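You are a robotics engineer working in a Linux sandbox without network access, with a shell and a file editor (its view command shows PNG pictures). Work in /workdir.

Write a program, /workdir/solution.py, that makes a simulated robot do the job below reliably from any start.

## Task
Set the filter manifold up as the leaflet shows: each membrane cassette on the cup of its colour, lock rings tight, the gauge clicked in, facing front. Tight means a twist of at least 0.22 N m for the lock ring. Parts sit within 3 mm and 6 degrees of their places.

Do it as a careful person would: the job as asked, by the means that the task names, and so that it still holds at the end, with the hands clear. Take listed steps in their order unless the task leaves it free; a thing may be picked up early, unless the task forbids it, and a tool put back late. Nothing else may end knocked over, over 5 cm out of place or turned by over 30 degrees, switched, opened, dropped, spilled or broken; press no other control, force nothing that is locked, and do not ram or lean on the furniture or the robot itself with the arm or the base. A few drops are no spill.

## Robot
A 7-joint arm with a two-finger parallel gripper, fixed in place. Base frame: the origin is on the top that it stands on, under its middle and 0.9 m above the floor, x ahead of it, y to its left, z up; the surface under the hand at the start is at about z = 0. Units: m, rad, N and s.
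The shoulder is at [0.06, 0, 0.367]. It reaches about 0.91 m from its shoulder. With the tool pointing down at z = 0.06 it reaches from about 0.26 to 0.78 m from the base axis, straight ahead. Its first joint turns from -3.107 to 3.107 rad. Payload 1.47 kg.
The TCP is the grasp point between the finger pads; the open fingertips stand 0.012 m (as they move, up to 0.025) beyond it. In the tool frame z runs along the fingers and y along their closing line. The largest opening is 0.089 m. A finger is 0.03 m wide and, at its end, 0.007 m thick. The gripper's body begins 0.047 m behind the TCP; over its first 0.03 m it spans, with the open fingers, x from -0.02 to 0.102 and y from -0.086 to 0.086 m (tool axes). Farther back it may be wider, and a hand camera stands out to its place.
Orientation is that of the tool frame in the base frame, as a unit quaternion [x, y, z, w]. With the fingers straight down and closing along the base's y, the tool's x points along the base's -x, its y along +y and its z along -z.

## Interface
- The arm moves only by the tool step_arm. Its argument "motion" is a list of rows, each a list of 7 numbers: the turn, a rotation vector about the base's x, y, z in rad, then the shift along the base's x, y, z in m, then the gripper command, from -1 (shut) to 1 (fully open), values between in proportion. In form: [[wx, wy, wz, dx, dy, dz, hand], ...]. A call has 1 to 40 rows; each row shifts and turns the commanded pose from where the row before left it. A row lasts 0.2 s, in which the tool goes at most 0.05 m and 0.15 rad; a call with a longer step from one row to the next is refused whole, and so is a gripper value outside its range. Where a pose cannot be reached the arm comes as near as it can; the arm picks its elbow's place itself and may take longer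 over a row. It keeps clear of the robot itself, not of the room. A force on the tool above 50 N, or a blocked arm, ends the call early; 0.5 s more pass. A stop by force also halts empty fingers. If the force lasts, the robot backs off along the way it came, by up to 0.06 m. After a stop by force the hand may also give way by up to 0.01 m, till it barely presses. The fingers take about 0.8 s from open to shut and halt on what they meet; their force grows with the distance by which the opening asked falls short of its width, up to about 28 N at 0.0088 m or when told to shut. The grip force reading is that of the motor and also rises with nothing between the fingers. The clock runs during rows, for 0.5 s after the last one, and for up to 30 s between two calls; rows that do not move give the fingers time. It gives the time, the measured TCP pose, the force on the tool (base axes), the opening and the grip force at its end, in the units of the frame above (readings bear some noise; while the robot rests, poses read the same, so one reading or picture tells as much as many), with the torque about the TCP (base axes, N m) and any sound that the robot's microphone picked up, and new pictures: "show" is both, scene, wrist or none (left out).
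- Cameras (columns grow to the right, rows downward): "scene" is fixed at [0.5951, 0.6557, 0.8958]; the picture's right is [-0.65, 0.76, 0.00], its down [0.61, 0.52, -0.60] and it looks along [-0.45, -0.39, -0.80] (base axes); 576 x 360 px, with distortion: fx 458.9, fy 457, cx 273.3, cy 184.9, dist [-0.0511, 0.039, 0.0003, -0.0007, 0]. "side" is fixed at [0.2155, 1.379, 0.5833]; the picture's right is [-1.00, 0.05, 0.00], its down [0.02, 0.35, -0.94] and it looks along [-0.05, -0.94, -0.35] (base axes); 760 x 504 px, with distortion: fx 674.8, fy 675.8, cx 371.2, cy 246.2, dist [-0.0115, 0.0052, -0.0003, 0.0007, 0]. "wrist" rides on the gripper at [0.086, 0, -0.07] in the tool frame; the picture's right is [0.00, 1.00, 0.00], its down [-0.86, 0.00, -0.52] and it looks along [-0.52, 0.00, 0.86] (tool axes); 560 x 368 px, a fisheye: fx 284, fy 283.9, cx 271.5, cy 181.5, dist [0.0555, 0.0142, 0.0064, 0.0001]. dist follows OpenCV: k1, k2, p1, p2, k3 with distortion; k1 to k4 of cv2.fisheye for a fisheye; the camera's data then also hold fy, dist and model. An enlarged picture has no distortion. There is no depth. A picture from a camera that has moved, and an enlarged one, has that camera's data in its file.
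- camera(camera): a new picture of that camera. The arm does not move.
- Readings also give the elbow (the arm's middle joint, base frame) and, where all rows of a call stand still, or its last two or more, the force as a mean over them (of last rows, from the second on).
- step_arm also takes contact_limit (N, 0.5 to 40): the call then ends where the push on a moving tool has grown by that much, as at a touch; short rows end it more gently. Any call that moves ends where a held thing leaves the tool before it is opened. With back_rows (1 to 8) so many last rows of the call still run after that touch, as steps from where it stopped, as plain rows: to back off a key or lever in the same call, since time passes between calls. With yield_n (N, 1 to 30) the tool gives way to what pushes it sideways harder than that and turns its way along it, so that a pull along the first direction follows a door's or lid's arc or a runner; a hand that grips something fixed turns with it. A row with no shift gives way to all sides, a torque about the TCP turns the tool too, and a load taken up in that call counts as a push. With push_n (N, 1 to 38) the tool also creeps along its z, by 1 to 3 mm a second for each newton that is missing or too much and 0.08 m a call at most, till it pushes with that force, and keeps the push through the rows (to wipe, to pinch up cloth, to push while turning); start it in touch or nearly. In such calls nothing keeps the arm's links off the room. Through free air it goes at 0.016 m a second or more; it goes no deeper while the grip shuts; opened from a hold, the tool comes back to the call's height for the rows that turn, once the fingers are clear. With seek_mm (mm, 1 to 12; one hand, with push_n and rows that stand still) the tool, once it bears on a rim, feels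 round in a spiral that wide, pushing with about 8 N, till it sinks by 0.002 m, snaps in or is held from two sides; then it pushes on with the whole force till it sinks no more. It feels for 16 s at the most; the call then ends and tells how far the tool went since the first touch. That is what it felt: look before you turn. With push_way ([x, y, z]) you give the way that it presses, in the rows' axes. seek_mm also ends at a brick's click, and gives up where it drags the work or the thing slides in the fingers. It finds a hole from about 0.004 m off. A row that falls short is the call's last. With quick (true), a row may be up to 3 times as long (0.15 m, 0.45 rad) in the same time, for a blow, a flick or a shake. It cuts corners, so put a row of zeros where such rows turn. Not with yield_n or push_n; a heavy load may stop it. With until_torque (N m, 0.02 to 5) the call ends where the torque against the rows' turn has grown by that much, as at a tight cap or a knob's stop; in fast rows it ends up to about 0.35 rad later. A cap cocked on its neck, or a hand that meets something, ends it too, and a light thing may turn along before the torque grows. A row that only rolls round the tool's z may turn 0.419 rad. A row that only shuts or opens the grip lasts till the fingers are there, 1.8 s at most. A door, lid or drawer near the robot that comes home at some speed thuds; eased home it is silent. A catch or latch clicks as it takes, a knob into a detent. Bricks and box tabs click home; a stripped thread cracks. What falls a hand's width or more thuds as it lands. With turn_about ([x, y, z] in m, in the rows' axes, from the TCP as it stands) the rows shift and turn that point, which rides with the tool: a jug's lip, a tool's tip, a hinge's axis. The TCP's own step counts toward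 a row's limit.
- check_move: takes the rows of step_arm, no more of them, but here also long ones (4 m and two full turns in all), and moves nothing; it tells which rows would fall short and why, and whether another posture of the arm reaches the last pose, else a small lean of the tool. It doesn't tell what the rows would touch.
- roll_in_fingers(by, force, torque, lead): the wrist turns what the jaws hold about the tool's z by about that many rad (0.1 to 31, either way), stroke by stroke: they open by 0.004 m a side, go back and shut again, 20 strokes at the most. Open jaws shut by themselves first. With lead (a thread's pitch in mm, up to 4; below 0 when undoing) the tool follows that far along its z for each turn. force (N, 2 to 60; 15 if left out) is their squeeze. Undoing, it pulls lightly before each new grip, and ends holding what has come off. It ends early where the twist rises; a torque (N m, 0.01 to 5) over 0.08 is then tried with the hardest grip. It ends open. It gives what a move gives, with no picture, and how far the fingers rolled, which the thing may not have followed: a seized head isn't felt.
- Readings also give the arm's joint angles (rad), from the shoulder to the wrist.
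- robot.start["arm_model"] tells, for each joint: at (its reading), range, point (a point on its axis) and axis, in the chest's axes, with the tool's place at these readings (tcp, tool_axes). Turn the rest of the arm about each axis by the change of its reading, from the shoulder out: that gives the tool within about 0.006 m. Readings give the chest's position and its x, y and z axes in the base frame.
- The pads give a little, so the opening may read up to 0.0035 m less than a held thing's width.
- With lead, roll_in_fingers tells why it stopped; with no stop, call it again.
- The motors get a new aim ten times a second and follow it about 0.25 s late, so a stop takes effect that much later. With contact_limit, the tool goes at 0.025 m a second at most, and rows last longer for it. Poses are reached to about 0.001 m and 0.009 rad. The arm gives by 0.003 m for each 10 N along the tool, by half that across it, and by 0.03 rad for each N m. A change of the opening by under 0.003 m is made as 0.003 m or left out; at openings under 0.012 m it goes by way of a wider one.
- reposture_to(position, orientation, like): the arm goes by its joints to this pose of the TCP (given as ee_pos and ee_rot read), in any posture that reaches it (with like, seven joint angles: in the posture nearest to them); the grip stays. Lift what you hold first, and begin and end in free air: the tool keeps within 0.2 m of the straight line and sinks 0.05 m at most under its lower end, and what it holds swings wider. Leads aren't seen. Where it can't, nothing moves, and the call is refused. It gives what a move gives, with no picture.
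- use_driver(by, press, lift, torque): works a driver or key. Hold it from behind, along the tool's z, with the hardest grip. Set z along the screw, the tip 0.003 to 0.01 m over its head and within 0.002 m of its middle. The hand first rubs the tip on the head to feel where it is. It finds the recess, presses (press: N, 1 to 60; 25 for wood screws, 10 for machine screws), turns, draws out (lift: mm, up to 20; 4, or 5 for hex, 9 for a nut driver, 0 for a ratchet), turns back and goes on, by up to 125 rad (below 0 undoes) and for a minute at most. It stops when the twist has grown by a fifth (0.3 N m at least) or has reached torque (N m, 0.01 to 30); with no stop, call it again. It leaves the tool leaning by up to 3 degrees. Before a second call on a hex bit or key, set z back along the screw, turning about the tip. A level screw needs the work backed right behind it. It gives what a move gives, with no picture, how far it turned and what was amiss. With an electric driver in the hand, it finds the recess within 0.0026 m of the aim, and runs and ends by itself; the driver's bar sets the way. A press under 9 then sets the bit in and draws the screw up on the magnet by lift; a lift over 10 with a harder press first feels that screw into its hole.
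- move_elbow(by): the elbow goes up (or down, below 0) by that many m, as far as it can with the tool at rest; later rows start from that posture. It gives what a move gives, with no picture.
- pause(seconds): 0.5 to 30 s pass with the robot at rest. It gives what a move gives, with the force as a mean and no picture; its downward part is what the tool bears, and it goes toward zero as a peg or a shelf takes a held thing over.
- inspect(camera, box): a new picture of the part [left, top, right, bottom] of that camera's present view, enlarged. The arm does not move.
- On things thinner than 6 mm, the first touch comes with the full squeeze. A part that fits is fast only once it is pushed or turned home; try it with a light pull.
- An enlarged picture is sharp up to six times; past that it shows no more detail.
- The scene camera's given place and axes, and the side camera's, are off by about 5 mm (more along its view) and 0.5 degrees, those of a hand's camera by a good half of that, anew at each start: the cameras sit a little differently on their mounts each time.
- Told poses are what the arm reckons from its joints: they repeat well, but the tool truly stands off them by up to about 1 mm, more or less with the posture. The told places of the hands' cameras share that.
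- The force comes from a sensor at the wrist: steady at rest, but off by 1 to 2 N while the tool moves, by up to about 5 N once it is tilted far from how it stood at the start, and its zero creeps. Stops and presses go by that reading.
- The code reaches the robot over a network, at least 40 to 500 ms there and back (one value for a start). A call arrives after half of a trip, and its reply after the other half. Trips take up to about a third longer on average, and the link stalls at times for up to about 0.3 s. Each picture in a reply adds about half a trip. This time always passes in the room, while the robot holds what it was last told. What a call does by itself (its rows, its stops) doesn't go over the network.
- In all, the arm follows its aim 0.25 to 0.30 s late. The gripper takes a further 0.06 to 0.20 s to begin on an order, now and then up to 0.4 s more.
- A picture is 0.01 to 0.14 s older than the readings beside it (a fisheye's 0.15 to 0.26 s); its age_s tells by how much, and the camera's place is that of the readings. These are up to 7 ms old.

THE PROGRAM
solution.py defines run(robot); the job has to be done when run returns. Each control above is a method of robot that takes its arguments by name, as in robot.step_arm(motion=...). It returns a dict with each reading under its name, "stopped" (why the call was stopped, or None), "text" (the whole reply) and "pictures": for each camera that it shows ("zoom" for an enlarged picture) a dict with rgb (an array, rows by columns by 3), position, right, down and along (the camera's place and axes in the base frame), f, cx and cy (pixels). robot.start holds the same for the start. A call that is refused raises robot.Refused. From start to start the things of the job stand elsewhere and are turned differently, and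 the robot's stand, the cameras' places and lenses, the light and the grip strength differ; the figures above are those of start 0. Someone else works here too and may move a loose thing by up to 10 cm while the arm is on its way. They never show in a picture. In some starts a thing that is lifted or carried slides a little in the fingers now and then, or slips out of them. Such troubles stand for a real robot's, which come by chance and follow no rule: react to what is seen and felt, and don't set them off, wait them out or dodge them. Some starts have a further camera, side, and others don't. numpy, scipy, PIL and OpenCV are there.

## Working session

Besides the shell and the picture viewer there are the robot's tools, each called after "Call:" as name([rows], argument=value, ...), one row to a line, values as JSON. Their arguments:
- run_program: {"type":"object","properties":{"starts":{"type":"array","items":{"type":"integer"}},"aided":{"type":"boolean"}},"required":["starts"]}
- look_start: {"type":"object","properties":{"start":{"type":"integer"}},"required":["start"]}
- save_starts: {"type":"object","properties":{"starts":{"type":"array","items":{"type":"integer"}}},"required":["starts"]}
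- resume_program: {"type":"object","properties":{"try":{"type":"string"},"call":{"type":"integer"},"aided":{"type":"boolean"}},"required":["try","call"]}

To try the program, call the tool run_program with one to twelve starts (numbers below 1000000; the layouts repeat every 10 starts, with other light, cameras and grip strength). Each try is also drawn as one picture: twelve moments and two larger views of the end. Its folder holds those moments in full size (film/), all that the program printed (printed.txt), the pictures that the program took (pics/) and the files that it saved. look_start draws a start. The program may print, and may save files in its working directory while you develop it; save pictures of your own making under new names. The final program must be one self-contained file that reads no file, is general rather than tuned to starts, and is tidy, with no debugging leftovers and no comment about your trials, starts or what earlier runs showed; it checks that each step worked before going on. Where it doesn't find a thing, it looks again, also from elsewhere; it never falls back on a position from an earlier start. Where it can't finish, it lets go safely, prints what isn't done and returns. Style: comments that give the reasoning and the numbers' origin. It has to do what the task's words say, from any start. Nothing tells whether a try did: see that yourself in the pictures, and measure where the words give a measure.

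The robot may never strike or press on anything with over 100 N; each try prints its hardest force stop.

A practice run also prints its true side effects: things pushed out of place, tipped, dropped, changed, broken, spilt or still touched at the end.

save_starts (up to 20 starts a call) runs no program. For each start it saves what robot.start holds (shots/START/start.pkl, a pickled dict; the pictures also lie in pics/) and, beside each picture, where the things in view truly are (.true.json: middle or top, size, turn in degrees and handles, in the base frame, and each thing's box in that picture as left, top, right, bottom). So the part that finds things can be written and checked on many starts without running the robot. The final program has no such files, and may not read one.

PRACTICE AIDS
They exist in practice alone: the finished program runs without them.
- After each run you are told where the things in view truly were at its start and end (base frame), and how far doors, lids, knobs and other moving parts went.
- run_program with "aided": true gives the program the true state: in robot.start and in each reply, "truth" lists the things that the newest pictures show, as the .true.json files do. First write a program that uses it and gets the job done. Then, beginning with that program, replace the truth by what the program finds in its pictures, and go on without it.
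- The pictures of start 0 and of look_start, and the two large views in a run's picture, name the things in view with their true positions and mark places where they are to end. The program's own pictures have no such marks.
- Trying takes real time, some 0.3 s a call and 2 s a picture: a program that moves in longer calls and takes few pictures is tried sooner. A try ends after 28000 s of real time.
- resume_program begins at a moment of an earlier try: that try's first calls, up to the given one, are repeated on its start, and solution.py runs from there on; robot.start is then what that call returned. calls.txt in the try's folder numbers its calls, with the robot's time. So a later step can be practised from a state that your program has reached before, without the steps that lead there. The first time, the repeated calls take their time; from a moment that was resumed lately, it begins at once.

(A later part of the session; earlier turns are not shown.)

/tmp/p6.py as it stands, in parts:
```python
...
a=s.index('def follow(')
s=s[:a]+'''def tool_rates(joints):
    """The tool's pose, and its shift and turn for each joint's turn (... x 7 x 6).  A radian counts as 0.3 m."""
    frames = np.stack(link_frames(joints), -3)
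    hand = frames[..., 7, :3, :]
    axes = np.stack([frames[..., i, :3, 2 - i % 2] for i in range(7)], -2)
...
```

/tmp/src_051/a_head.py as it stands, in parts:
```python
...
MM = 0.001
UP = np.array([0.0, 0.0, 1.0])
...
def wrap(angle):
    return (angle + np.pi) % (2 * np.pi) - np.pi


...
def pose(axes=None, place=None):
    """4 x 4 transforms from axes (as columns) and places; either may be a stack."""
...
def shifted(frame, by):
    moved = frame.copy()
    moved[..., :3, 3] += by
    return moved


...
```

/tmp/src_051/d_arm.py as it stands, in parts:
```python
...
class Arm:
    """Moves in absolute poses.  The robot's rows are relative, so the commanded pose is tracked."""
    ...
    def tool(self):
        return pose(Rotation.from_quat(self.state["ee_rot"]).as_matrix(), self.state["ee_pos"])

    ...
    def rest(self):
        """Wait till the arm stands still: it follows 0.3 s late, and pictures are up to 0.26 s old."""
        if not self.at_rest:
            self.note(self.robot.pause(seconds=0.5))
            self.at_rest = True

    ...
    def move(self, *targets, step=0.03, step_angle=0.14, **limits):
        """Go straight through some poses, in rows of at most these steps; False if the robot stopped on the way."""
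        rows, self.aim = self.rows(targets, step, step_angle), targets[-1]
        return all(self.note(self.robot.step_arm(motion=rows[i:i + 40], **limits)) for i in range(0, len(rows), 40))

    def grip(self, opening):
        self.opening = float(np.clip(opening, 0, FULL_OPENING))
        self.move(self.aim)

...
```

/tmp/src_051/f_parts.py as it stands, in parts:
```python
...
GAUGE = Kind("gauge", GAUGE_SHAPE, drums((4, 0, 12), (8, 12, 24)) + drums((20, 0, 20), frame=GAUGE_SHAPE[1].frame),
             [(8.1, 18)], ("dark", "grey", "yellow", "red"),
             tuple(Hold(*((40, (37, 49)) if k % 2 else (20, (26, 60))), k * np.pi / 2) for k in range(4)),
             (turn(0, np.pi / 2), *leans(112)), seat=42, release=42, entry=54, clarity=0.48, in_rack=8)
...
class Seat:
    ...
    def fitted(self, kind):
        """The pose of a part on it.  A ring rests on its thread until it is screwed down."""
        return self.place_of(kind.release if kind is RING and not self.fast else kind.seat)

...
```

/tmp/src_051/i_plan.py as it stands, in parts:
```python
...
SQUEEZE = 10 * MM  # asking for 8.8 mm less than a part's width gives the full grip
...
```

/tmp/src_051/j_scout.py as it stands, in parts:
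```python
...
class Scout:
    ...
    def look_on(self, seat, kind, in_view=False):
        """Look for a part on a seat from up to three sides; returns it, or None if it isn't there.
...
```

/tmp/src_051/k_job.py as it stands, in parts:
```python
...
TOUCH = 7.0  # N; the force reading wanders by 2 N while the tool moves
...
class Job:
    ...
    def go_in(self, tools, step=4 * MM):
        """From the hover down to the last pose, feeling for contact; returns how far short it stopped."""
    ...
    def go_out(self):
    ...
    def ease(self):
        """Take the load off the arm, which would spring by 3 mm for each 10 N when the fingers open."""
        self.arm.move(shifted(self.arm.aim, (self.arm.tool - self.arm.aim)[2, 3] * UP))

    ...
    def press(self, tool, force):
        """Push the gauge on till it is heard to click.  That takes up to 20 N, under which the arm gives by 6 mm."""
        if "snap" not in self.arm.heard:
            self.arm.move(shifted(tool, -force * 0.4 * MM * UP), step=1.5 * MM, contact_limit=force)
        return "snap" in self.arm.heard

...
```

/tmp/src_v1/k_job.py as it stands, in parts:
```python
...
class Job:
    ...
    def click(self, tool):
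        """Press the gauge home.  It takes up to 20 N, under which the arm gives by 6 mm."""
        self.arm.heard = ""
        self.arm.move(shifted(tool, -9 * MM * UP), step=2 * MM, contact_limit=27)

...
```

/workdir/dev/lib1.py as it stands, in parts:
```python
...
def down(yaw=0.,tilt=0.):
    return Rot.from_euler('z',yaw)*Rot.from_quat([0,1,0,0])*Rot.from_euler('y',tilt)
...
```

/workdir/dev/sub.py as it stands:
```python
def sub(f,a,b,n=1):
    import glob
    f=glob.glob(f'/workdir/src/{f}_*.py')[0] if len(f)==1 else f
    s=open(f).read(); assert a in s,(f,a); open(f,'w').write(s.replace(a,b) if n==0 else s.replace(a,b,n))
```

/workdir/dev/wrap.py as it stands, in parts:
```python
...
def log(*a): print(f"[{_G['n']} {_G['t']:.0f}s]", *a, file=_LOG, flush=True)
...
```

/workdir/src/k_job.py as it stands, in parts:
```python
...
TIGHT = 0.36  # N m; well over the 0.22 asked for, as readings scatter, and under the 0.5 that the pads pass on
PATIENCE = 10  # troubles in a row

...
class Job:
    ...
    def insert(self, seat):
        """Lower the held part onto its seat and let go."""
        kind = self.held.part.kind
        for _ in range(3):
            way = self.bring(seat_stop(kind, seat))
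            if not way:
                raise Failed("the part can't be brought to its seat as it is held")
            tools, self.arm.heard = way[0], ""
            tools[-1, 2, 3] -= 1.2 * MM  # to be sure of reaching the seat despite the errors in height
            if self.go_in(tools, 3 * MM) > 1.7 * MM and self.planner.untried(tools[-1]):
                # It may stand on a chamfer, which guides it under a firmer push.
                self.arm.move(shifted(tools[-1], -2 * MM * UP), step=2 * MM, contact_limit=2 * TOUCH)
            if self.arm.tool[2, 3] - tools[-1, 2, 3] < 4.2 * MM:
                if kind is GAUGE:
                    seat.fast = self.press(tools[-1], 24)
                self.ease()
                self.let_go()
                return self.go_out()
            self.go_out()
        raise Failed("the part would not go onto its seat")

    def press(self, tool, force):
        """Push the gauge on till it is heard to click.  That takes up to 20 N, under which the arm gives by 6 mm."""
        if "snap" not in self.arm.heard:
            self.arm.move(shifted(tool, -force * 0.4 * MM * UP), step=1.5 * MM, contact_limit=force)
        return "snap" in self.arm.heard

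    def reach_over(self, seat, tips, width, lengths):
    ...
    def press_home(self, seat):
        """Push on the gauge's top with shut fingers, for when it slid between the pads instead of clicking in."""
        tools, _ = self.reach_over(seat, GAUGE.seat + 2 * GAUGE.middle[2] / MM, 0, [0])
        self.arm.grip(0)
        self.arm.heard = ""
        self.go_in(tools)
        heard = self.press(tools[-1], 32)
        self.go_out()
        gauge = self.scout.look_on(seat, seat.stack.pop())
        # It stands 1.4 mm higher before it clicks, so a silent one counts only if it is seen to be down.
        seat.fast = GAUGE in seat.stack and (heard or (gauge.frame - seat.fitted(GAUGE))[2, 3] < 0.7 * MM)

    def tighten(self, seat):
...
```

```bash
cd /workdir; sed -n 330,345p runs/051_start177/log.txt | cut -c1-300; echo; sed -n 360,392p runs/051_start172/log.txt | cut -c1-260; echo; sed -n 368,398p runs/051_start175/log.txt | cut -c1-260; ls runs/051_start177; 
```

```text
[665 1072s]    TRUTH vacuum gauge [ 319. -202.   75.] tilt 0 yaw -87.0
[670 1078s]    fit look_on/locate_seated [115] q 0.85 at [ 318.2 -200.8   43.4] tilt 0.2 gauge err [-0.8  1.2 -0.1] truetilt 0
[670 1078s] look_on port gauge sits True gauge yellow mid [ 318.2 -200.8   74.9] tilt 0.2 gauge err [-0.8  1.2 -0.1] truetilt 0 local [-0.2 -0.3 43.6] (1s)
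[671 1080s] stroke 0 (0s)
[672 1081s] travel True dev 0.03 (0s)
[675 1082s]    fit measure_seat/locate_seat [116] q 0.70 at [ 318.  -200.4   42. ] tilt 0.0 gauge err [-1.   1.6 -1.5] truetilt 0
[678 1089s] go_in short 1.2 F [-0.4, 0.4, 3.4] miss [ 0.8 -0. ] (0s)
[679 1090s]    step_arm stop: stopped in row 6: the force on the tool passed its limit at  heard snap F [0.2, 0.2, -0.1] z 0.1293
[679 1090s] press True sunk -0.2 F [0.2, 0.2, -0.1] (0s)
[684 1097s]    fit look_on/locate_seated [117] q 0.89 at [ 318.6 -200.9   42.2] tilt 0.1 gauge err [-0.4  1.1 -0.3] truetilt 0
[684 1097s] look_on port gauge sits True gauge yellow mid [ 318.6 -200.9   73.7] tilt 0.1 gauge err [-0.4  1.1 -0.3] truetilt 0 local [ 0.5  0.5 42.3] (1s)
[684 1097s] PRINT The manifold is set up.
[686 1100s] cpu 155.055903693 real 2250.3130428791046

[692 1360s] squeeze w 0.0198 F [1.8, -0.6, 0.0] (0s)
[696 1365s]    locate_held [119] q 0.82 moved [-0.4 -0.3  0.4] tilt 0.1 gauge err [-0.7 -0.6  0.3] truetilt 0 (0s)
[700 1371s]    TRUTH vacuum gauge [ 621. -222.  132.] tilt 0 yaw -24.0
[700 1371s] travel True dev 0.12 (0s)
[702 1372s]    locate_held [120] q 0.61 moved [ 0.1 -0.  -0.1] tilt 0.3 gauge err [-0.7 -0.8 -0.1] truetilt 0 (0s)
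[703 1372s]    fit measure_seat/locate_seat [121] q 0.88 at [ 610.8 -218.4   -0.1] tilt 0.0 
[706 1379s]    step_arm stop: stopped in row 8: the force on the tool changed by as much a heard None F [1.5, -0.3, 0.4] z 0.0913
[706 1379s] go_in short 2.7 F [1.5, -0.3, 0.4] miss [0.  0.3] (0s)
[709 1383s]    TRUTH vacuum gauge [ 612. -218.   75.] tilt 0 yaw -24.0
[714 1390s]    fit look_on/locate_seated [122] q 0.86 at [ 611. -218.   43.] tilt 0.2 gauge err [-1.  -0.1 -0.5] truetilt 0
[714 1390s] look_on port gauge sits True gauge yellow mid [ 611.  -218.1   74.5] tilt 0.2 gauge err [-1.  -0.1 -0.5] truetilt 0 local [ 0.1  0.4 43.1] (1s)
[715 1392s] stroke 0 (0s)
[716 1394s] travel True dev 0.01 (0s)
[719 1396s]    fit measure_seat/locate_seat [123] q 0.85 at [ 611.  -217.9   42.1] tilt 0.0 gauge err [-1.   0.1 -1.4] truetilt 0
[722 1403s] go_in short 1.0 F [1.6, -0.4, 2.0] miss [ 0.4 -0.4] (0s)
[723 1405s] press False sunk -0.1 F [-0.2, 0.4, 17.1] (0s)
[728 1413s]    fit look_on/locate_seated [124] q 0.85 at [ 611.  -217.7   42.8] tilt 0.3 gauge err [-0.2  0.2 -0.7] truetilt 0
[728 1413s] look_on port gauge sits True gauge yellow mid [ 610.8 -217.8   74.3] tilt 0.3 gauge err [-0.2  0.2 -0.7] truetilt 0 local [-0.1  0.1 42.9] (1s)
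[728 1413s] PRINT gauge (port): the part is not fast
[728 1413s] === regain [ 610.7 -274.2  228. ]
[731 1416s]    fit measure_seat/locate_seat [125] q 0.81 at [ 611.  -217.5   42. ] tilt 0.0 gauge err [-0.   0.5 -1.5] truetilt 0
[732 1416s]    fit look_on/locate_seated [126] q 0.87 at [ 611.  -217.8   42.7] tilt 0.2 gauge err [-0.   0.1 -0.8] truetilt 0
[732 1416s] look_on port gauge sits True gauge yellow mid [ 611.  -217.9   74.2] tilt 0.2 gauge err [-0.   0.1 -0.8] truetilt 0 local [ 0.2 -0.3 42.7] (0s)
[732 1416s] === fit gauge port
[733 1419s] stroke 0 (0s)
[734 1421s] travel True dev 0.00 (0s)
[737 1423s]    fit measure_seat/locate_seat [127] q 0.75 at [ 610.3 -217.7   42.1] tilt 0.0 gauge err [-0.7  0.3 -1.4] truetilt 0
[740 1430s] go_in short 1.1 F [1.9, 0.0, 2.1] miss [ 0.4 -0.1] (0s)
[741 1432s] press False sunk 0.1 F [0.6, -0.1, 17.3] (0s)
[746 1440s]    fit look_on/locate_seated [128] q 0.86 at [ 610.7 -217.6   42.6] tilt 0.3 gauge err [-0.4  0.3 -0.9] truetilt 0
[746 1440s] look_on port gauge sits True gauge yellow mid [ 610.6 -217.7   74.1] tilt 0.3 gauge err [-0.4  0.3 -0.9] truetilt 0 local [ 0.4  0.2 42.6] (1s)
[746 1440s] PRINT The manifold is set up.
[748 1444s] cpu 206.471531251 real 2524.016923904419

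[703 1186s]    TRUTH vacuum gauge [321. 109.  93.] tilt 0 yaw -87.0
[704 1188s]    step_arm stop: stopped in row 8: the force on the tool changed by as much a heard None F [-0.2, 2.4, 0.9] z 0.1212
[704 1188s] go_in short 3.2 F [-0.2, 2.4, 0.9] miss [ 0.1 -0.2] (0s)
[705 1189s]    step_arm stop: stopped in row 3: the force on the tool changed by as much a heard snap F [-1.5, 1.3, -2.2] z 0.12
[707 1192s]    TRUTH vacuum gauge [321. 108.  74.] tilt 0 yaw -87.0
[712 1199s]    fit look_on/locate_seated [125] q 0.72 at [320.6 108.4  42.6] tilt 0.1 gauge err [-0.4  0.5  0.1] truetilt 0
[712 1199s] look_on port gauge sits True gauge yellow mid [320.6 108.5  74.1] tilt 0.1 gauge err [-0.4  0.5  0.1] truetilt 0 local [ 0.4  0.3 42.8] (1s)
[713 1200s] stroke 0 (0s)
[714 1202s] travel True dev 0.02 (0s)
[717 1204s]    fit measure_seat/locate_seat [126] q 0.68 at [320.4 108.5  41.9] tilt 0.0 gauge err [-0.6  0.5 -0.6] truetilt 0
[720 1210s] go_in short 0.5 F [-1.8, 0.2, 3.8] miss [-0.6 -0. ] (0s)
[721 1212s]    step_arm stop: stopped in row 9: the force on the tool changed by as much a heard None F [-0.6, 0.8, 1.5] z 0.1295
[721 1212s] press False sunk -0.5 F [-0.6, 0.8, 1.5] (0s)
[726 1219s]    fit look_on/locate_seated [127] q 0.71 at [320.7 108.   42.6] tilt 0.1 gauge err [-0.2  0.1  0.1] truetilt 0
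[726 1219s] look_on port gauge sits True gauge yellow mid [320.8 108.1  74.1] tilt 0.1 gauge err [-0.2  0.1  0.1] truetilt 0 local [ 0.6  0.2 42.9] (1s)
[726 1219s] PRINT gauge (port): the part is not fast
[726 1219s] === regain [369.2  80.8 228.1]
[729 1223s]    fit measure_seat/locate_seat [128] q 0.63 at [320.2 108.5  41.9] tilt 0.0 gauge err [-0.8  0.5 -0.6] truetilt 0
[730 1223s]    fit look_on/locate_seated [129] q 0.77 at [320.6 107.7  43.3] tilt 0.2 gauge err [-0.4 -0.3  0.8] truetilt 0
[730 1223s] look_on port gauge sits True gauge yellow mid [320.6 107.7  74.8] tilt 0.2 gauge err [-0.4 -0.3  0.8] truetilt 0 local [ 0.8  0.4 43.5] (0s)
[730 1223s] === fit gauge port
[731 1225s] stroke 0 (0s)
[732 1227s] travel True dev 0.02 (0s)
[735 1228s]    fit measure_seat/locate_seat [130] q 0.68 at [320.4 108.5  41.9] tilt 0.0 gauge err [-0.6  0.5 -0.6] truetilt 0
[738 1235s]    step_arm stop: stopped in row 5: the force on the tool changed by as much a heard None F [-0.4, 0.8, 0.2] z 0.1294
[738 1235s] go_in short 0.4 F [-0.4, 0.8, 0.2] miss [ 0.2 -0.3] (0s)
[739 1237s]    step_arm stop: stopped in row 8: the force on the tool changed by as much a heard None F [-0.5, 0.9, 0.9] z 0.1294
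[739 1237s] press False sunk -0.4 F [-0.5, 0.9, 0.9] (0s)
[744 1244s]    fit look_on/locate_seated [131] q 0.68 at [320.6 108.   42.3] tilt 0.1 gauge err [-0.3  0.1 -0.2] truetilt 0
[744 1244s] look_on port gauge sits True gauge yellow mid [320.7 108.1  73.8] tilt 0.1 gauge err [-0.3  0.1 -0.2] truetilt 0 local [ 0.5  0.2 42.5] (1s)
[744 1244s] PRINT The manifold is set up.
calls.txt
film
film.png
fits.pkl
log.txt
pics
printed.txt
s0122.pkl
s0152.pkl
s0181.pkl
s0211.pkl
s0241.pkl
s0269.pkl
s0298.pkl
s0329.pkl
s0358.pkl
s0395.pkl
s0484.pkl
s0566.pkl
s0638.pkl
solution.py
v001.pkl
v002.pkl
v003.pkl
v004.pkl
v005.pkl
v006.pkl
v007.pkl
v008.pkl
v009.pkl
v010.pkl
v011.pkl
v012.pkl
v013.pkl
v014.pkl
v015.pkl
v016.pkl
v017.pkl
v018.pkl
v019.pkl
v020.pkl
v021.pkl
v022.pkl
v023.pkl
v024.pkl
v025.pkl
v026.pkl
v027.pkl
v028.pkl
v029.pkl
v030.pkl
v031.pkl
v032.pkl
v033.pkl
v034.pkl
v035.pkl
v036.pkl
v037.pkl
v038.pkl
v039.pkl
v040.pkl
v041.pkl
v042.pkl
v043.pkl
v044.pkl
v045.pkl
v046.pkl
v047.pkl
v048.pkl
v049.pkl
v050.pkl
v051.pkl
v052.pkl
v053.pkl
v054.pkl
v055.pkl
v056.pkl
v057.pkl
v058.pkl
v059.pkl
v060.pkl
v061.pkl
v062.pkl
v063.pkl
v064.pkl
v065.pkl
v066.pkl
v067.pkl
v068.pkl
v069.pkl
v070.pkl
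v071.pkl
v072.pkl
v073.pkl
v074.pkl
v075.pkl
v076.pkl
v077.pkl
v078.pkl
v079.pkl
v080.pkl
v081.pkl
v082.pkl
v083.pkl
v084.pkl
v085.pkl
v086.pkl
v087.pkl
v088.pkl
v089.pkl
v090.pkl
v091.pkl
v092.pkl
v093.pkl
v094.pkl
v095.pkl
v096.pkl
v097.pkl
v098.pkl
v099.pkl
v100.pkl
v101.pkl
v102.pkl
v103.pkl
v104.pkl
v105.pkl
v106.pkl
v107.pkl
v108.pkl
v109.pkl
v110.pkl
v111.pkl
v112.pkl
v113.pkl
v114.pkl
v115.pkl
v116.pkl
v117.pkl
```

```bash
cd /workdir; cat src/d_arm.py; grep -n "GAUGE" src/f_parts.py | head; for s in 170 171 173 174 176 178 179; do grep "press \|snap" runs/051_start$s/log.txt | cut -c1-200; done
```

```text
# ---------------------------------------------------------------------------------------------
# The arm.
# ---------------------------------------------------------------------------------------------
class Arm:
    """Moves in absolute poses.  The robot's rows are relative, so the commanded pose is tracked."""

    def __init__(self, robot):
        self.robot = robot
        self.state = robot.start
        self.aim = self.tool
        self.opening = min(self.width, FULL_OPENING)
        self.at_rest = False
        self.holding = None  # the width of what the fingers hold
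        self.heard = ""

    @property
    def tool(self):
        return pose(Rotation.from_quat(self.state["ee_rot"]).as_matrix(), self.state["ee_pos"])

    @property
    def joints(self):
        return np.array(self.state["joint angles"])

    @property
    def width(self):
        return self.state["grip_width"]

    def note(self, reply):
        """Take in a reply; False if the robot stopped early.  Fingers that close on mean a lost part."""
        self.state, self.at_rest = reply, False
        self.heard += str(reply.get("heard") or "")
        if reply["stopped"]:
            self.aim = self.tool
        if self.holding and (self.width < self.holding - 7 * MM or "left the tool" in str(reply["stopped"])):
            raise Slipped("the part slipped out of the fingers")
        return not reply["stopped"]

    def rest(self):
        """Wait till the arm stands still: it follows 0.3 s late, and pictures are up to 0.26 s old."""
        if not self.at_rest:
            self.note(self.robot.pause(seconds=0.5))
            self.at_rest = True

    def rows(self, targets, step=np.inf, step_angle=np.inf):
        rows = []
        for start, end in zip([self.aim, *targets], targets):
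            shift, spin = end[:3, 3] - start[:3, 3], rotation_vector(end[:3, :3] @ start[:3, :3].T)
            count = int(max(1, np.ceil(np.linalg.norm(shift) / step), np.ceil(np.linalg.norm(spin) / step_angle)))
            rows += [np.r_[spin / count, shift / count, 2 * self.opening / FULL_OPENING - 1].tolist()] * count
        return rows

    def move(self, *targets, step=0.03, step_angle=0.14, **limits):
        """Go straight through some poses, in rows of at most these steps; False if the robot stopped on the way."""
        rows, self.aim = self.rows(targets, step, step_angle), targets[-1]
        return all(self.note(self.robot.step_arm(motion=rows[i:i + 40], **limits)) for i in range(0, len(rows), 40))

    def grip(self, opening):
        self.opening = float(np.clip(opening, 0, FULL_OPENING))
        self.move(self.aim)

    def reaches(self, targets):
        """Whether the controller can go straight through these poses from the present posture."""
        return "would fall short" not in self.robot.check_move(motion=self.rows(targets))["text"]

    def repose(self, joints, splits=3):
        """Go to a posture by the joints; False if the controller will not.

        It refuses a way on which a held part would rock, but takes it in shorter pieces.
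        """
        tool = link_frames(joints)[-1]
        try:
            reply = self.robot.reposture_to(position=tool[:3, 3].tolist(), like=joints.tolist(),
                                            orientation=Rotation.from_matrix(tool[:3, :3]).as_quat().tolist())
        except self.robot.Refused:
            if not splits:
                return self.glide(joints)
            return self.repose((self.joints + joints) / 2, splits - 1) and self.repose(joints, splits - 1)
        self.aim = tool
        if not self.note(reply):
            raise Failed("the arm was stopped on its way")
        return True

    def glide(self, joints):
        """Take the tool the same way by plain rows, which is gentler.  The controller then places the elbow
        itself, so this is done only where following the tool leads to about the same posture."""
        count = int((np.abs(joints - self.joints) / np.r_[[0.2] * 6, 0.4]).max()) + 1
        tools, followed = link_frames(np.linspace(self.joints, joints, count + 1)[1:])[-1], self.joints
        for tool in tools:
            followed = follow(np.nan_to_num(followed), tool)
        if not (np.abs(followed - joints).max() < 0.5 and self.reaches(tools)):
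            return False
        if not self.move(*tools):
            raise Failed("the arm was stopped on its way")
        return True

    def pass_through(self, waypoint):
        """Go straight to a posture; a part is carried gently, so that it isn't flung far if it slips.

        The controller does not know the room, so it gets legs so short that they leave it no choice of its own.
        """
        if self.holding and self.glide(waypoint) and np.abs(waypoint - self.joints).max() < 0.35:
            return True
        legs = int((np.abs(waypoint - self.joints) / [1.2, 0.8, 1.2, 0.8, 1.6, 1.2, 6.2]).max()) + 1
        return all(self.repose(joints) for joints in np.linspace(self.joints, waypoint, legs + 1)[1:])

    def travel(self, goal, balls, solids, floor):
        """Go to a posture round the solids; False if there is no way or the robot would not take it."""
        for scatter in (0, 0.2, 0.4):
            waypoints = route(self.joints, goal, balls, solids, floor, scatter)
            if waypoints and all(self.pass_through(waypoint) for waypoint in waypoints):
                return True
        return False
18:GAUGE_SECTION = [(0, 0), (19, 0), (20, 1), (20, 19), (19, 20), (0, 20)]
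19:GAUGE_SHAPE = [Lathe([(0, 0), (4, 0), (4, 12), (8, 12), (8, 24), (0, 24)],
21:               Lathe(GAUGE_SECTION, [(19.05, 0), (20, 19.05), (18, 20.25)], [(20, 1, 19)],
24:GAUGE_EDGE_ON = [GAUGE_SHAPE[0], Lathe(GAUGE_SECTION, [], [(20, 1, 19)], GAUGE_SHAPE[1].frame)]
123:GAUGE = Kind("gauge", GAUGE_SHAPE, drums((4, 0, 12), (8, 12, 24)) + drums((20, 0, 20), frame=GAUGE_SHAPE[1].frame),
127:ORDER = (SUPPORT, CASSETTE, FUNNEL, RING, GAUGE)  # the leaflet's steps
167:        askew = max(angle_between(local[:3, axis], np.eye(3)[axis]) for axis in ((1, 2) if kind is GAUGE else (2,)))
170:                and all(earlier in self.stack for earlier in ORDER[:ORDER.index(kind)] if kind is not GAUGE)
257:        return self.seats[3:] if kind is GAUGE else self.seats[:3]
262:                if kind not in seat.stack or kind in (RING, GAUGE) and not seat.fast]
[757 1229s]    step_arm stop: stopped in row 9: the force on the tool changed by as much a heard snap F [0.1, 0.8, 1.2] z 0.1294
[757 1229s] press True sunk -0.1 F [0.1, 0.8, 1.2] (0s)
[736 1348s]    step_arm stop: stopped in row 8: the force on the tool changed by as much a heard snap F [0.2, 1.0, 1.6] z 0.1296
[736 1348s] press True sunk -0.5 F [0.2, 1.0, 1.6] (0s)
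[678 1045s]    step_arm stop: stopped in row 10: the force on the tool changed by as much  heard snap F [0.3, 0.3, 1.4] z 0.1295
[678 1045s] press True sunk -0.3 F [0.3, 0.3, 1.4] (0s)
[676 1187s]    step_arm stop: stopped in row 10: the force on the tool changed by as much  heard snap F [-0.6, -0.5, 3.3] z 0.1295
[676 1187s] press True sunk -0.3 F [-0.6, -0.5, 3.3] (0s)
[731 1447s]    step_arm stop: stopped in row 8: the force on the tool changed by as much a heard snap F [0.2, 0.2, 3.9] z 0.1298
[731 1447s] press True sunk -0.3 F [0.2, 0.2, 3.9] (0s)
[749 1366s]    step_arm stop: stopped in row 10: the force on the tool changed by as much  heard snap F [0.0, -0.1, 1.6] z 0.1297
[749 1366s] press True sunk -0.3 F [0.0, -0.1, 1.6] (0s)
[710 1274s]    step_arm stop: stopped in row 9: the force on the tool changed by as much a heard snap F [0.1, 0.6, 1.6] z 0.1294
[710 1274s] press True sunk -0.2 F [0.1, 0.6, 1.6] (0s)
```

```bash
cd /workdir; sed -n 718,728p runs/051_start172/calls.txt | cut -c1-330; echo; sed -n 676,682p runs/051_start177/calls.txt | cut -c1-330; cat dev/build.sh; grep -n "def \|experiment" dev/wrap.py | head -50; grep -h "press \|snap" runs/049_start*/log.txt | cut -c1-170
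```

```text
718 1395.5 s pause
719 1395.9 s inspect
720 1397.5 s step_arm
721 1400.8 s step_arm
722 1402.6 s step_arm
723 1405.2 s step_arm
724 1407.1 s step_arm
725 1409.3 s step_arm
726 1411.3 s reposture_to
727 1412.6 s pause
728 1413.0 s inspect

676 1088.7 s step_arm
677 1090.5 s step_arm
678 1091.7 s step_arm
679 1093.7 s step_arm
680 1095.8 s reposture_to
681 1096.9 s pause
682 1097.0 s inspect
#!/bin/bash
# build.sh [dev] : concatenates the sources; with "dev" the logging wrapper is appended
cd /workdir; cat src/[a-y]_*.py > solution.py
if [ "$1" = dev ]; then cat dev/wrap.py >> solution.py; shift; for f in "$@"; do cat $f >> solution.py; done; fi
python -m pyflakes solution.py 2>/dev/null; python -c "import ast;ast.parse(open('/workdir/solution.py').read())"
7:def log(*a): print(f"[{_G['n']} {_G['t']:.0f}s]", *a, file=_LOG, flush=True)
8:def _moved(T):
18:    def __init__(s, r): s._r = r; s.start = r.start; s.Refused = r.Refused
19:    def __getattr__(s, name):
21:        def call(**k):
33:def _true(frame, shape):
42:def _developed(s, picture):
52:def refine(views, shape, frame, spread, others=()):
59:def _logged(name):
61:    def g(views, kind, *a):
67:def _trace(cls, name, show=lambda s, a, r: ''):
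69:    def g(s, *a, **k):
78:def _part(r): return f'{r.kind.name} {r.shade} mid {r.middle * 1000} tilt {np.degrees(angle_between(r.frame[:3, 2], UP)):.1f} {_true(r.frame, r.kind.shape)}' if r else None
88:def _screw2(s, start, angle):
94:def print(*a, **k):
98:def run(robot):
100:    try: (globals().get('experiment') or _run)(_Proxy(robot))
103:def _state(job):
110:def _load(job, S):
119:def _fit2(s, kind, seat):
123:def _regain2(s, place, kind, seat):
127:def _travel2(s, joints, tool):
132:def _resume(robot, path):
135:    def survey(scout):
140:def _init2(s, robot): _init(s, robot); _G['job'] = s
[682 1164s]    step_arm stop: stopped in row 9: the force on the tool changed by as much a heard snap F [0.0, -0.2, 0.4] z 0.0901
[682 1164s] press True sunk -1.8 F [0.0, -0.2, 0.4] (0s)
[719 1216s]    step_arm stop: stopped in row 8: the force on the tool changed by as much a heard snap F [-0.2, -0.1, -0.4] z 0.0897
[719 1216s] press True sunk -1.3 F [-0.2, -0.1, -0.4] (0s)
[700 1146s]    step_arm stop: None heard snap F [-7.3, 4.1, 21.8] z 0.0881
[700 1146s] press True sunk -2.3 F [-7.3, 4.1, 21.8] (0s)
[659 1326s]    step_arm stop: stopped in row 8: the force on the tool changed by as much a heard snap F [-0.1, 0.6, 0.0] z 0.0897
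[659 1326s] press True sunk -2.0 F [-0.1, 0.6, 0.0] (0s)
[740 1449s]    step_arm stop: stopped in row 7: the force on the tool changed by as much a heard snap F [0.9, 5.9, 0.4] z 0.0899
[740 1449s] press True sunk -0.7 F [0.9, 5.9, 0.4] (0s)
[677 1193s]    step_arm stop: stopped in row 3: the force on the tool changed by as much a heard snap F [-2.4, -0.5, -1.8] z 0.1202
[677 1193s] press True sunk -1.8 F [-2.4, -0.5, -1.8] (0s)
[713 1501s]    step_arm stop: stopped in row 8: the force on the tool changed by as much a heard snap F [-0.1, -3.8, 3.1] z 0.0897
[713 1501s] press True sunk -2.8 F [-0.1, -3.8, 3.1] (0s)
[785 1292s]    step_arm stop: None heard snap F [-1.2, 7.7, 27.2] z 0.0856
[785 1292s] press True sunk -0.6 F [-1.2, 7.7, 27.2] (0s)
[680 1121s]    step_arm stop: stopped in row 7: the force on the tool changed by as much a heard snap F [0.3, -0.8, 1.3] z 0.1219
[680 1121s] press True sunk -1.4 F [0.3, -0.8, 1.3] (0s)
[755 1330s]    step_arm stop: None heard snap F [-7.0, 7.9, 28.9] z 0.0893
[755 1330s] press True sunk -0.6 F [-7.0, 7.9, 28.9] (0s)
```

```bash
cd /workdir; sed -n 15,32p dev/wrap.py | cut -c1-260; sed -n 94,102p dev/wrap.py| cut -c1-200; cat > /tmp/xp2.py <<'E'
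def experiment(robot):
    arm = Arm(robot); arm.opening = 0
    z0 = arm.tool[2, 3]
    log('start', arm.state['wrist_force'], arm.tool[:3, 3], arm.joints)
    for i in range(16):
        arm.move(shifted(arm.aim, -1.5 * MM * UP))
        log(i, 'aim', round((arm.aim[2, 3] - z0) * 1000, 1), 'tool', np.round((arm.tool[:3, 3] - [0, 0, z0]) * 1000, 1), arm.state['wrist_force'], arm.state.get('heard'), arm.state['stopped'], arm.state['text'][-150:] if i in (5, 10) else '')
        if arm.state['wrist_force'][2] > 30: break
    arm.move(shifted(arm.tool, 1 * MM * UP))
    r = robot.step_arm(motion=[[0, 0, 0, 0, 0, 0, -1]] * 10, push_n=26, push_way=[0, 0, -1])
    log(r['text'])
    r = robot.step_arm(motion=[[0, 0, 0, 0, 0, 0, -1]] * 3)
    log(r['text'])
    r = robot.step_arm(motion=[[0, 0, 0, 0, 0, 0.01, -1]] * 3)
    log(r['text'])
E
dev/build.sh dev /tmp/xp2.py
```

```text
            if _G['n'] > 60: log('   TRUTH', t['name'], c * 1000, 'tilt', t.get('tilt'), 'yaw', t.get('yaw'))
            seen.append(c)
class _Proxy:
    def __init__(s, r): s._r = r; s.start = r.start; s.Refused = r.Refused
    def __getattr__(s, name):
        f = getattr(s._r, name)
        def call(**k):
            _G['n'] += 1
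            if time.process_time() > _G.get('cpu', 1200) or _G['n'] > _G.get('calls', 1800) or time.time() - _T0 > 6000: raise RuntimeError('practice limit')
            try: r = f(**k)
            except s.Refused as e:
                log('REFUSED', name, str(e)[:150], (np.round(_G['job'].arm.joints, 2).tolist(), np.round(k['like'], 2).tolist()) if 'like' in k else ''); raise
            _G['t'] = r.get('time_s', _G['t'])
            if r.get('truth'): _G['last'] = r['truth']; _moved(r['truth'])
            if 'tq' in _G and name == 'step_arm': _G['tq'].append(f"{np.sum(k['motion'], 0)[2]:.2f}:{r['ft_torque'][2]:.2f}" + ('!' if r['stopped'] else ''))
            if r.get('stopped') or r.get('heard'): log('  ', name, 'stop:', str(r.get('stopped'))[:60], 'heard', r.get('heard'), 'F', r.get('wrist_force'), 'z', r.get('ee_pos', [0]*3)[2])
            return r
        return call
def print(*a, **k):
    if k.get('file') is None: log('PRINT', *a)
    _print(*a, **k)
_run = run
def run(robot):
    _G['job'] = None
    try: (globals().get('experiment') or _run)(_Proxy(robot))
    except Exception: log(traceback.format_exc()); _print(traceback.format_exc()[-200:])
    finally: pickle.dump(_FITS, open('fits.pkl', 'wb')); log('cpu', time.process_time(), 'real', time.time() - _T0)
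```

Call:
resume_program(try="051_start172", call=722, aided=true)

```text
start 172: the program ran to its end; ended at 1425 s after 19 calls; force stops 0; side effects: none; picture: runs/052_start172/film.png
truly, at the start (base frame, m): filter manifold middle [0.472, -0.157, 0.038], turned -24.0 degrees; filter support middle [0.566, -0.394, 0.023], turned -26.0 degrees; blue membrane cassette middle [0.318, 0.112, 0.006], turned -36.0 degrees; filter funnel middle [0.355, 0.039, 0.038], turned -72.0 degrees; filter support middle [0.62, -0.42, 0.023], turned -26.0 degrees; yellow membrane cassette middle [0.201, 0.027, 0.006], turned -34.0 degrees; filter funnel middle [0.302, 0.186, 0.038], turned -53.0 degrees; filter support middle [0.673, -0.447, 0.023], turned -26.0 degrees; red membrane cassette middle [0.2, -0.067, 0.006], turned -8.0 degrees; filter funnel middle [0.195, 0.191, 0.038], turned -49.0 degrees; lock ring middle [0.728, -0.179, 0.016], turned -57.0 degrees; lock ring middle [0.691, -0.264, 0.016], turned -57.0 degrees; lock ring middle [0.837, -0.268, 0.016], turned -56.0 degrees; vacuum gauge middle [0.727, -0.473, 0.04], turned -26.0 degrees; lock nut middle [0.092, 0.346, 0.011], turned -45.0 degrees; filter manifold leaflet middle [0.63, 0.102, 0.133], turned -38.0 degrees
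truly, at the end (base frame, m): filter manifold middle [0.472, -0.157, 0.038], turned -24.0 degrees; filter support middle [0.564, -0.197, 0.066], turned -34.0 degrees; blue membrane cassette middle [0.399, -0.124, 0.084], turned -148.0 degrees; filter funnel middle [0.482, -0.161, 0.121], turned -96.0 degrees; filter support middle [0.482, -0.16, 0.066], turned -34.0 degrees; yellow membrane cassette middle [0.482, -0.161, 0.084], turned 23.0 degrees; filter funnel middle [0.399, -0.124, 0.121], turned -120.0 degrees; filter support middle [0.399, -0.124, 0.066], turned 144.0 degrees; red membrane cassette middle [0.564, -0.197, 0.084], turned -105.0 degrees; filter funnel middle [0.564, -0.197, 0.121], turned -132.0 degrees; lock ring middle [0.482, -0.161, 0.084], turned -101.0 degrees; lock ring middle [0.564, -0.197, 0.084], turned -69.0 degrees; lock ring middle [0.399, -0.124, 0.084], turned -160.0 degrees; vacuum gauge middle [0.611, -0.218, 0.075], turned -24.0 degrees; stem holder middle [0.646, -0.433, 0.01], turned -26.0 degrees; filter manifold leaflet middle [0.63, 0.102, 0.133], turned -38.0 degrees
```

```bash
cd /workdir; cat runs/052_start172/log.txt | cut -c1-420
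```

```text
[0 0s] start [1.6, -0.4, 2.0] [ 0.6 -0.2  0.1] [-0.4  0.7  0.   1.7 -0.   0.8  1.1]
[1 1404s] 0 aim -1.5 tool [ 612.3 -218.7   -0.3] [1.0, -0.2, 4.6] None None 
[2 1405s] 1 aim -3.0 tool [ 612.4 -218.8   -0.4] [1.0, 0.0, 6.0] None None 
[3 1406s] 2 aim -4.5 tool [ 613.  -219.2   -0.6] [0.8, -0.3, 8.2] None None 
[4 1407s] 3 aim -6.0 tool [ 613.  -219.2   -0.6] [1.0, -0.3, 9.4] None None 
[5 1408s] 4 aim -7.5 tool [ 614.1 -219.6   -0.6] [0.8, -0.3, 12.0] None None 
[6 1409s] 5 aim -9.0 tool [ 614.4 -219.9   -0.7] [0.7, 0.4, 13.1] None None e tool's z of: [2.443, -4.712]
chest position: [-0.0002, 0.0001, 0.3672]
chest axes: [[1.0, 0.0, 0.0003], [0.0, 1.0, -0.0001], [-0.0003, 0.0001, 1.0]]
[7 1410s] 6 aim -10.5 tool [ 614.8 -219.8   -0.7] [0.6, 0.0, 14.2] None None 
[8 1411s] 7 aim -12.0 tool [ 615.2 -220.    -1. ] [0.5, 0.2, 15.9] None None 
[9 1412s] 8 aim -13.5 tool [ 615.3 -220.2   -1.1] [-0.9, 0.9, 19.1] None None 
[10 1413s] 9 aim -15.0 tool [ 615.6 -220.5   -1.1] [-1.6, 1.2, 20.7] None None 
[11 1414s] 10 aim -16.5 tool [ 616.1 -220.6   -1.1] [-2.5, 0.8, 23.5] None None e tool's z of: [2.443, -4.712]
chest position: [-0.0003, 0.0002, 0.3672]
chest axes: [[1.0, 0.0, 0.0005], [0.0, 1.0, -0.0002], [-0.0005, 0.0002, 1.0]]
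[12 1415s] 11 aim -18.0 tool [ 616.6 -220.7   -1.1] [-2.3, 1.3, 24.6] None None 
[13 1416s] 12 aim -19.5 tool [ 617.1 -220.9   -1.2] [-3.5, 1.8, 27.7] None None 
[14 1417s] 13 aim -21.0 tool [ 617.2 -220.9   -1.2] [-3.1, 1.3, 28.7] None None 
[15 1418s] 14 aim -22.5 tool [ 617.4 -220.9   -1.3] [-5.0, 2.1, 32.0] None None 
[17 1422s] time_s: 1422.2
ee_pos: [0.6202, -0.2222, 0.1292]
ee_rot: [0.744, -0.668, 0.015, -0.005]
wrist_force: [-7.4, 3.2, 25.7]
mean force: [-5.9, 2.57, 22.5]
ft_torque: [0.23, 0.63, 0.01]
grip_width: 0.0
finger_force: 22.1
joint angles: [-0.374, 0.674, -0.005, 1.691, 0.002, 0.747, 1.086]
elbow: [0.268, -0.082, 0.563]
joints allow a turn about the tool's z of: [2.443, -4.712]
chest position: [-0.0003, 0.0002, 0.3672]
chest axes: [[1.0, 0.0, 0.0006], [0.0, 1.0, -0.0002], [-0.0006, 0.0002, 1.0]]
[18 1424s] time_s: 1423.7
ee_pos: [0.6202, -0.2222, 0.1292]
ee_rot: [0.744, -0.668, 0.015, -0.005]
wrist_force: [-7.3, 3.3, 25.9]
mean force: [-7.35, 3.22, 25.82]
ft_torque: [0.24, 0.66, 0.01]
grip_width: 0.0
finger_force: 22.1
joint angles: [-0.374, 0.674, -0.005, 1.691, 0.002, 0.747, 1.086]
elbow: [0.268, -0.082, 0.563]
joints allow a turn about the tool's z of: [2.443, -4.712]
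chest position: [-0.0003, 0.0002, 0.3672]
chest axes: [[1.0, 0.0, 0.0006], [0.0, 1.0, -0.0002], [-0.0006, 0.0002, 1.0]]
[19 1425s] time_s: 1425.3
ee_pos: [0.6169, -0.2207, 0.142]
ee_rot: [0.744, -0.668, 0.015, -0.005]
wrist_force: [2.5, -0.5, -0.2]
ft_torque: [0.04, 0.38, -0.01]
grip_width: 0.0
finger_force: 22.2
joint angles: [-0.37, 0.639, -0.009, 1.709, 0.005, 0.764, 1.084]
elbow: [0.2619, -0.0791, 0.5709]
joints allow a turn about the tool's z of: [2.443, -4.712]
chest position: [-0.0001, 0.0001, 0.3672]
chest axes: [[1.0, 0.0, 0.0], [0.0, 1.0, 0.0], [0.0, 0.0, 1.0]]
[19 1425s] cpu 2.263709237 real 1919.8343892097473
```

```bash
cd /workdir; cat > /tmp/xp2.py <<'E'
def experiment(robot):
    arm = Arm(robot); arm.opening = 0
    at = arm.tool
    arm.move(shifted(at, 0.02 * UP)); arm.rest()
    zero = np.array(arm.state['wrist_force'])
    arm.move(shifted(at, -1 * MM * UP), step=4 * MM, contact_limit=TOUCH)
    start = arm.tool[:3, 3]
    log('start', zero, arm.state['wrist_force'], start * 1000)
    for i in range(25):
        push = arm.state['wrist_force'] - zero
        drift = arm.tool[:3, 3] - start
        log(i, 'aim', (arm.aim[:3, 3] - start) * 1000, 'drift', drift * 1000, 'push', push, arm.heard, arm.state['stopped'])
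        if 'snap' in arm.heard or push[2] > 32 or drift[2] < -5 * MM: break
        arm.move(shifted(arm.aim, np.r_[(0.3 * MM * push - 0.7 * drift)[:2], -1.5 * MM]), contact_limit=2 * TOUCH)
    arm.move(shifted(arm.tool, 0.02 * UP))
E
dev/build.sh dev /tmp/xp2.py
```

```text
(no output)
```

Call:
resume_program(try="051_start172", call=722, aided=true)

```text
start 172: the program ran to its end; ended at 1416 s after 11 calls; force stops 0; side effects: none; picture: runs/053_start172/film.png
truly, at the start (base frame, m): filter manifold middle [0.472, -0.157, 0.038], turned -24.0 degrees; filter support middle [0.566, -0.394, 0.023], turned -26.0 degrees; blue membrane cassette middle [0.318, 0.112, 0.006], turned -36.0 degrees; filter funnel middle [0.355, 0.039, 0.038], turned -72.0 degrees; filter support middle [0.62, -0.42, 0.023], turned -26.0 degrees; yellow membrane cassette middle [0.201, 0.027, 0.006], turned -34.0 degrees; filter funnel middle [0.302, 0.186, 0.038], turned -53.0 degrees; filter support middle [0.673, -0.447, 0.023], turned -26.0 degrees; red membrane cassette middle [0.2, -0.067, 0.006], turned -8.0 degrees; filter funnel middle [0.195, 0.191, 0.038], turned -49.0 degrees; lock ring middle [0.728, -0.179, 0.016], turned -57.0 degrees; lock ring middle [0.691, -0.264, 0.016], turned -57.0 degrees; lock ring middle [0.837, -0.268, 0.016], turned -56.0 degrees; vacuum gauge middle [0.727, -0.473, 0.04], turned -26.0 degrees; lock nut middle [0.092, 0.346, 0.011], turned -45.0 degrees; filter manifold leaflet middle [0.63, 0.102, 0.133], turned -38.0 degrees
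truly, at the end (base frame, m): filter manifold middle [0.472, -0.157, 0.038], turned -24.0 degrees; blue membrane cassette middle [0.399, -0.124, 0.084], turned -148.0 degrees; filter funnel middle [0.482, -0.161, 0.121], turned -96.0 degrees; yellow membrane cassette middle [0.482, -0.161, 0.084], turned 23.0 degrees; filter funnel middle [0.399, -0.124, 0.121], turned -120.0 degrees; red membrane cassette middle [0.564, -0.197, 0.084], turned -105.0 degrees; filter funnel middle [0.564, -0.197, 0.121], turned -132.0 degrees; lock ring middle [0.482, -0.161, 0.084], turned -101.0 degrees; lock ring middle [0.564, -0.197, 0.084], turned -69.0 degrees; lock ring middle [0.399, -0.124, 0.084], turned -160.0 degrees; vacuum gauge middle [0.611, -0.218, 0.074], turned -24.0 degrees; stem holder middle [0.646, -0.433, 0.01], turned -26.0 degrees; filter manifold leaflet middle [0.63, 0.102, 0.133], turned -38.0 degrees
```

```bash
cd /workdir; cat runs/053_start172/log.txt | cut -c1-220; grep -l "press False" runs/0[0-4]*/log.txt runs/050*/log.txt; grep -c "press True" runs/0[0-4]*/log.txt | grep -v ":0" | wc -l
```

```text
[3 1407s] start [ 2.2 -0.5 -0.2] [1.1, 0.0, 3.2] [ 611.2 -218.5  130.2]
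[3 1407s] 0 aim [ 0.3  0.1 -0.8] drift [0. 0. 0.] push [-1.1  0.5  3.4]  None
[4 1408s] 1 aim [-0.   0.3 -2.3] drift [ 0.3 -0.2 -0.1] push [-1.3  0.5  5.9]  None
[5 1409s] 2 aim [-0.6  0.5 -3.8] drift [ 0.7 -0.2 -0.2] push [-1.2  0.1  7.3]  None
[6 1410s] 3 aim [-1.5  0.7 -5.3] drift [ 0.6 -0.2 -0.3] push [-1.3  0.2  9.9]  None
[7 1411s] 4 aim [-2.3  0.9 -6.8] drift [ 0.1  0.  -0.3] push [-1.2  0.7 10.9]  None
[8 1412s] 5 aim [-2.7  1.1 -8.3] drift [ 0.2 -0.1 -0.3] push [-1.1  0.7 12.1]  None
[9 1413s] 6 aim [-3.2  1.4 -9.8] drift [ 0.6 -0.1 -0.7] push [-0.6  0.1 14.5]  None
[10 1415s]    step_arm stop: stopped in row 1: the force on the tool changed by as much a heard snap F [2.3, -0.6, -0.4] z 0.1292
[10 1415s] 7 aim [ 0.   0.3 -1. ] drift [ 0.   0.3 -1. ] push [ 0.1 -0.1 -0.2] snap stopped in row 1: the force on the tool changed by as much as was asked; the commanded pose now lies on the row's line, as far along as 
[11 1416s] cpu 1.101149249 real 37.698920011520386
runs/037_start42/log.txt
27
```

```bash
cd /workdir; cat > /tmp/e.py <<'E'
exec(open('/workdir/dev/sub.py').read())
sub('k', '''PATIENCE = 10''', '''FIRM = 31.0  # N; push fits go home under 30 N at most
PATIENCE = 10''')
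sub('k', '''            tools, self.arm.heard = way[0], ""
''', '''            tools, unloaded, self.arm.heard = way[0], self.arm.force, ""
''')
sub('k', '''                    seat.fast = self.press(tools[-1], 24)
''', '''                    self.press(unloaded)
                    seat.fast = "snap" in self.arm.heard
''')
sub('k', '''    def press(self, tool, force):
        """Push the gauge on till it is heard to click.  That takes up to 20 N, under which the arm gives by 6 mm."""
        if "snap" not in self.arm.heard:
            self.arm.move(shifted(tool, -force * 0.4 * MM * UP), step=1.5 * MM, contact_limit=force)
        return "snap" in self.arm.heard
''', '''    def press(self, unloaded):
        """Push the gauge on till it is heard to click, given the force reading in free air; returns the last push.

        A stretched arm gives by up to 8 mm for each 10 N, and outward too, which would jam the stem in the port.
        So the push is raised in steps, and the hand is steered against its drift and away from any side force.
        """
        aim, start = self.arm.aim, self.arm.tool[:3, 3]
        for _ in range(25):
            push, drift = self.arm.force - unloaded, self.arm.tool[:3, 3] - start
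            if "snap" in self.arm.heard or push[2] > FIRM or drift[2] < -6 * MM:  # that far, it slides in the pads
                break
            steering = 0.2 * MM * push[:2] - 0.7 * drift[:2]
            self.arm.move(shifted(self.arm.aim, np.r_[steering, -1.5 * MM]), contact_limit=2 * TOUCH)
        self.arm.move(shifted(aim, drift[2] * UP))
        return push[2]
''')
sub('k', '''        self.arm.heard = ""
        self.go_in(tools)
        heard = self.press(tools[-1], 32)
        self.go_out()
        gauge = self.scout.look_on(seat, seat.stack.pop())
        # It stands 1.4 mm higher before it clicks, so a silent one counts only if it is seen to be down.
        seat.fast = GAUGE in seat.stack and (heard or (gauge.frame - seat.fitted(GAUGE))[2, 3] < 0.7 * MM)
''', '''        unloaded, self.arm.heard = self.arm.force, ""
        self.go_in(tools)
        push = self.press(unloaded)
        self.go_out()
        self.scout.look_on(seat, seat.stack.pop())
        # One that bears the whole push in silence, and still sits right, was home already.
        seat.fast = GAUGE in seat.stack and ("snap" in self.arm.heard or push > FIRM)
''')
sub('d', '''    def note(self, reply):''', '''    @property
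    def force(self):
        return np.array(self.state["wrist_force"])

    def note(self, reply):''')
E
python /tmp/e.py; grep -n "'press'" dev/wrap.py | cut -c1-400
cat > /tmp/xp2.py <<'E'
def experiment(robot):
    job = Job.__new__(Job); arm = job.arm = Arm(robot); arm.opening = 0
    at = arm.tool
    arm.move(shifted(at, 0.03 * UP)); arm.grip(0.04)
    c, s = np.cos(np.radians(-24)), np.sin(np.radians(-24))
    R = np.array([[c, s, 0], [s, -c, 0], [0, 0, -1.0]])
    goal = pose(R, np.array([0.6108, -0.2182, 0.0913]))
    arm.move(shifted(goal, 0.06 * UP)); arm.rest()
    arm.move(goal, step=4 * MM, contact_limit=TOUCH)
    arm.grip(20 * MM - SQUEEZE); log('width', arm.width)
    arm.move(shifted(goal, 0.004 * UP)); arm.rest()
    unloaded = arm.force
    arm.move(shifted(goal, -2.5 * MM * UP), step=3 * MM, contact_limit=TOUCH)
    move = arm.move
    def move2(*a, **k):
        r = move(*a, **k); log('aim', (arm.aim - goal)[:3, 3] * 1000, 'tool', (arm.tool - goal)[:3, 3] * 1000, arm.force - unloaded, arm.heard); return r
    arm.move = move2
    log('push', job.press(unloaded))
    job.ease(); arm.grip(0.03)
    arm.move(shifted(goal, 0.06 * UP))
E
```

```text
85:_trace(Job, 'press', lambda s, a, r: f"{r} sunk {(a[0] - s.arm.tool)[2, 3] * 1000:.1f} F {s.arm.state['wrist_force']}")
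```

```bash
cd /workdir; python - <<'E'
p='dev/wrap.py'; s=open(p).read()
s=s.replace("""f"{r} sunk {(a[0] - s.arm.tool)[2, 3] * 1000:.1f} F {s.arm.state['wrist_force']}")""", """f"{r} {s.arm.heard} F {s.arm.force - a[0]}")""")
open(p,'w').write(s)
E
dev/build.sh dev /tmp/xp2.py
```

```text
(no output)
```

Call:
resume_program(try="051_start172", call=722, aided=true)

```text
start 172: the program ran to its end; ended at 1431 s after 20 calls; force stops 0; side effects: none; picture: runs/054_start172/film.png
truly, at the start (base frame, m): filter manifold middle [0.472, -0.157, 0.038], turned -24.0 degrees; filter support middle [0.566, -0.394, 0.023], turned -26.0 degrees; blue membrane cassette middle [0.318, 0.112, 0.006], turned -36.0 degrees; filter funnel middle [0.355, 0.039, 0.038], turned -72.0 degrees; filter support middle [0.62, -0.42, 0.023], turned -26.0 degrees; yellow membrane cassette middle [0.201, 0.027, 0.006], turned -34.0 degrees; filter funnel middle [0.302, 0.186, 0.038], turned -53.0 degrees; filter support middle [0.673, -0.447, 0.023], turned -26.0 degrees; red membrane cassette middle [0.2, -0.067, 0.006], turned -8.0 degrees; filter funnel middle [0.195, 0.191, 0.038], turned -49.0 degrees; lock ring middle [0.728, -0.179, 0.016], turned -57.0 degrees; lock ring middle [0.691, -0.264, 0.016], turned -57.0 degrees; lock ring middle [0.837, -0.268, 0.016], turned -56.0 degrees; vacuum gauge middle [0.727, -0.473, 0.04], turned -26.0 degrees; lock nut middle [0.092, 0.346, 0.011], turned -45.0 degrees; filter manifold leaflet middle [0.63, 0.102, 0.133], turned -38.0 degrees
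truly, at the end (base frame, m): filter manifold middle [0.472, -0.157, 0.038], turned -24.0 degrees; blue membrane cassette middle [0.399, -0.124, 0.084], turned -148.0 degrees; filter funnel middle [0.482, -0.161, 0.121], turned -96.0 degrees; yellow membrane cassette middle [0.482, -0.161, 0.084], turned 23.0 degrees; filter funnel middle [0.399, -0.124, 0.121], turned -120.0 degrees; red membrane cassette middle [0.564, -0.197, 0.084], turned -105.0 degrees; filter funnel middle [0.564, -0.197, 0.121], turned -132.0 degrees; lock ring middle [0.482, -0.161, 0.084], turned -101.0 degrees; lock ring middle [0.564, -0.197, 0.084], turned -69.0 degrees; lock ring middle [0.399, -0.124, 0.084], turned -160.0 degrees; vacuum gauge middle [0.611, -0.218, 0.074], turned -24.0 degrees; stem holder middle [0.646, -0.433, 0.01], turned -26.0 degrees; filter manifold leaflet middle [0.63, 0.102, 0.133], turned -38.0 degrees
```

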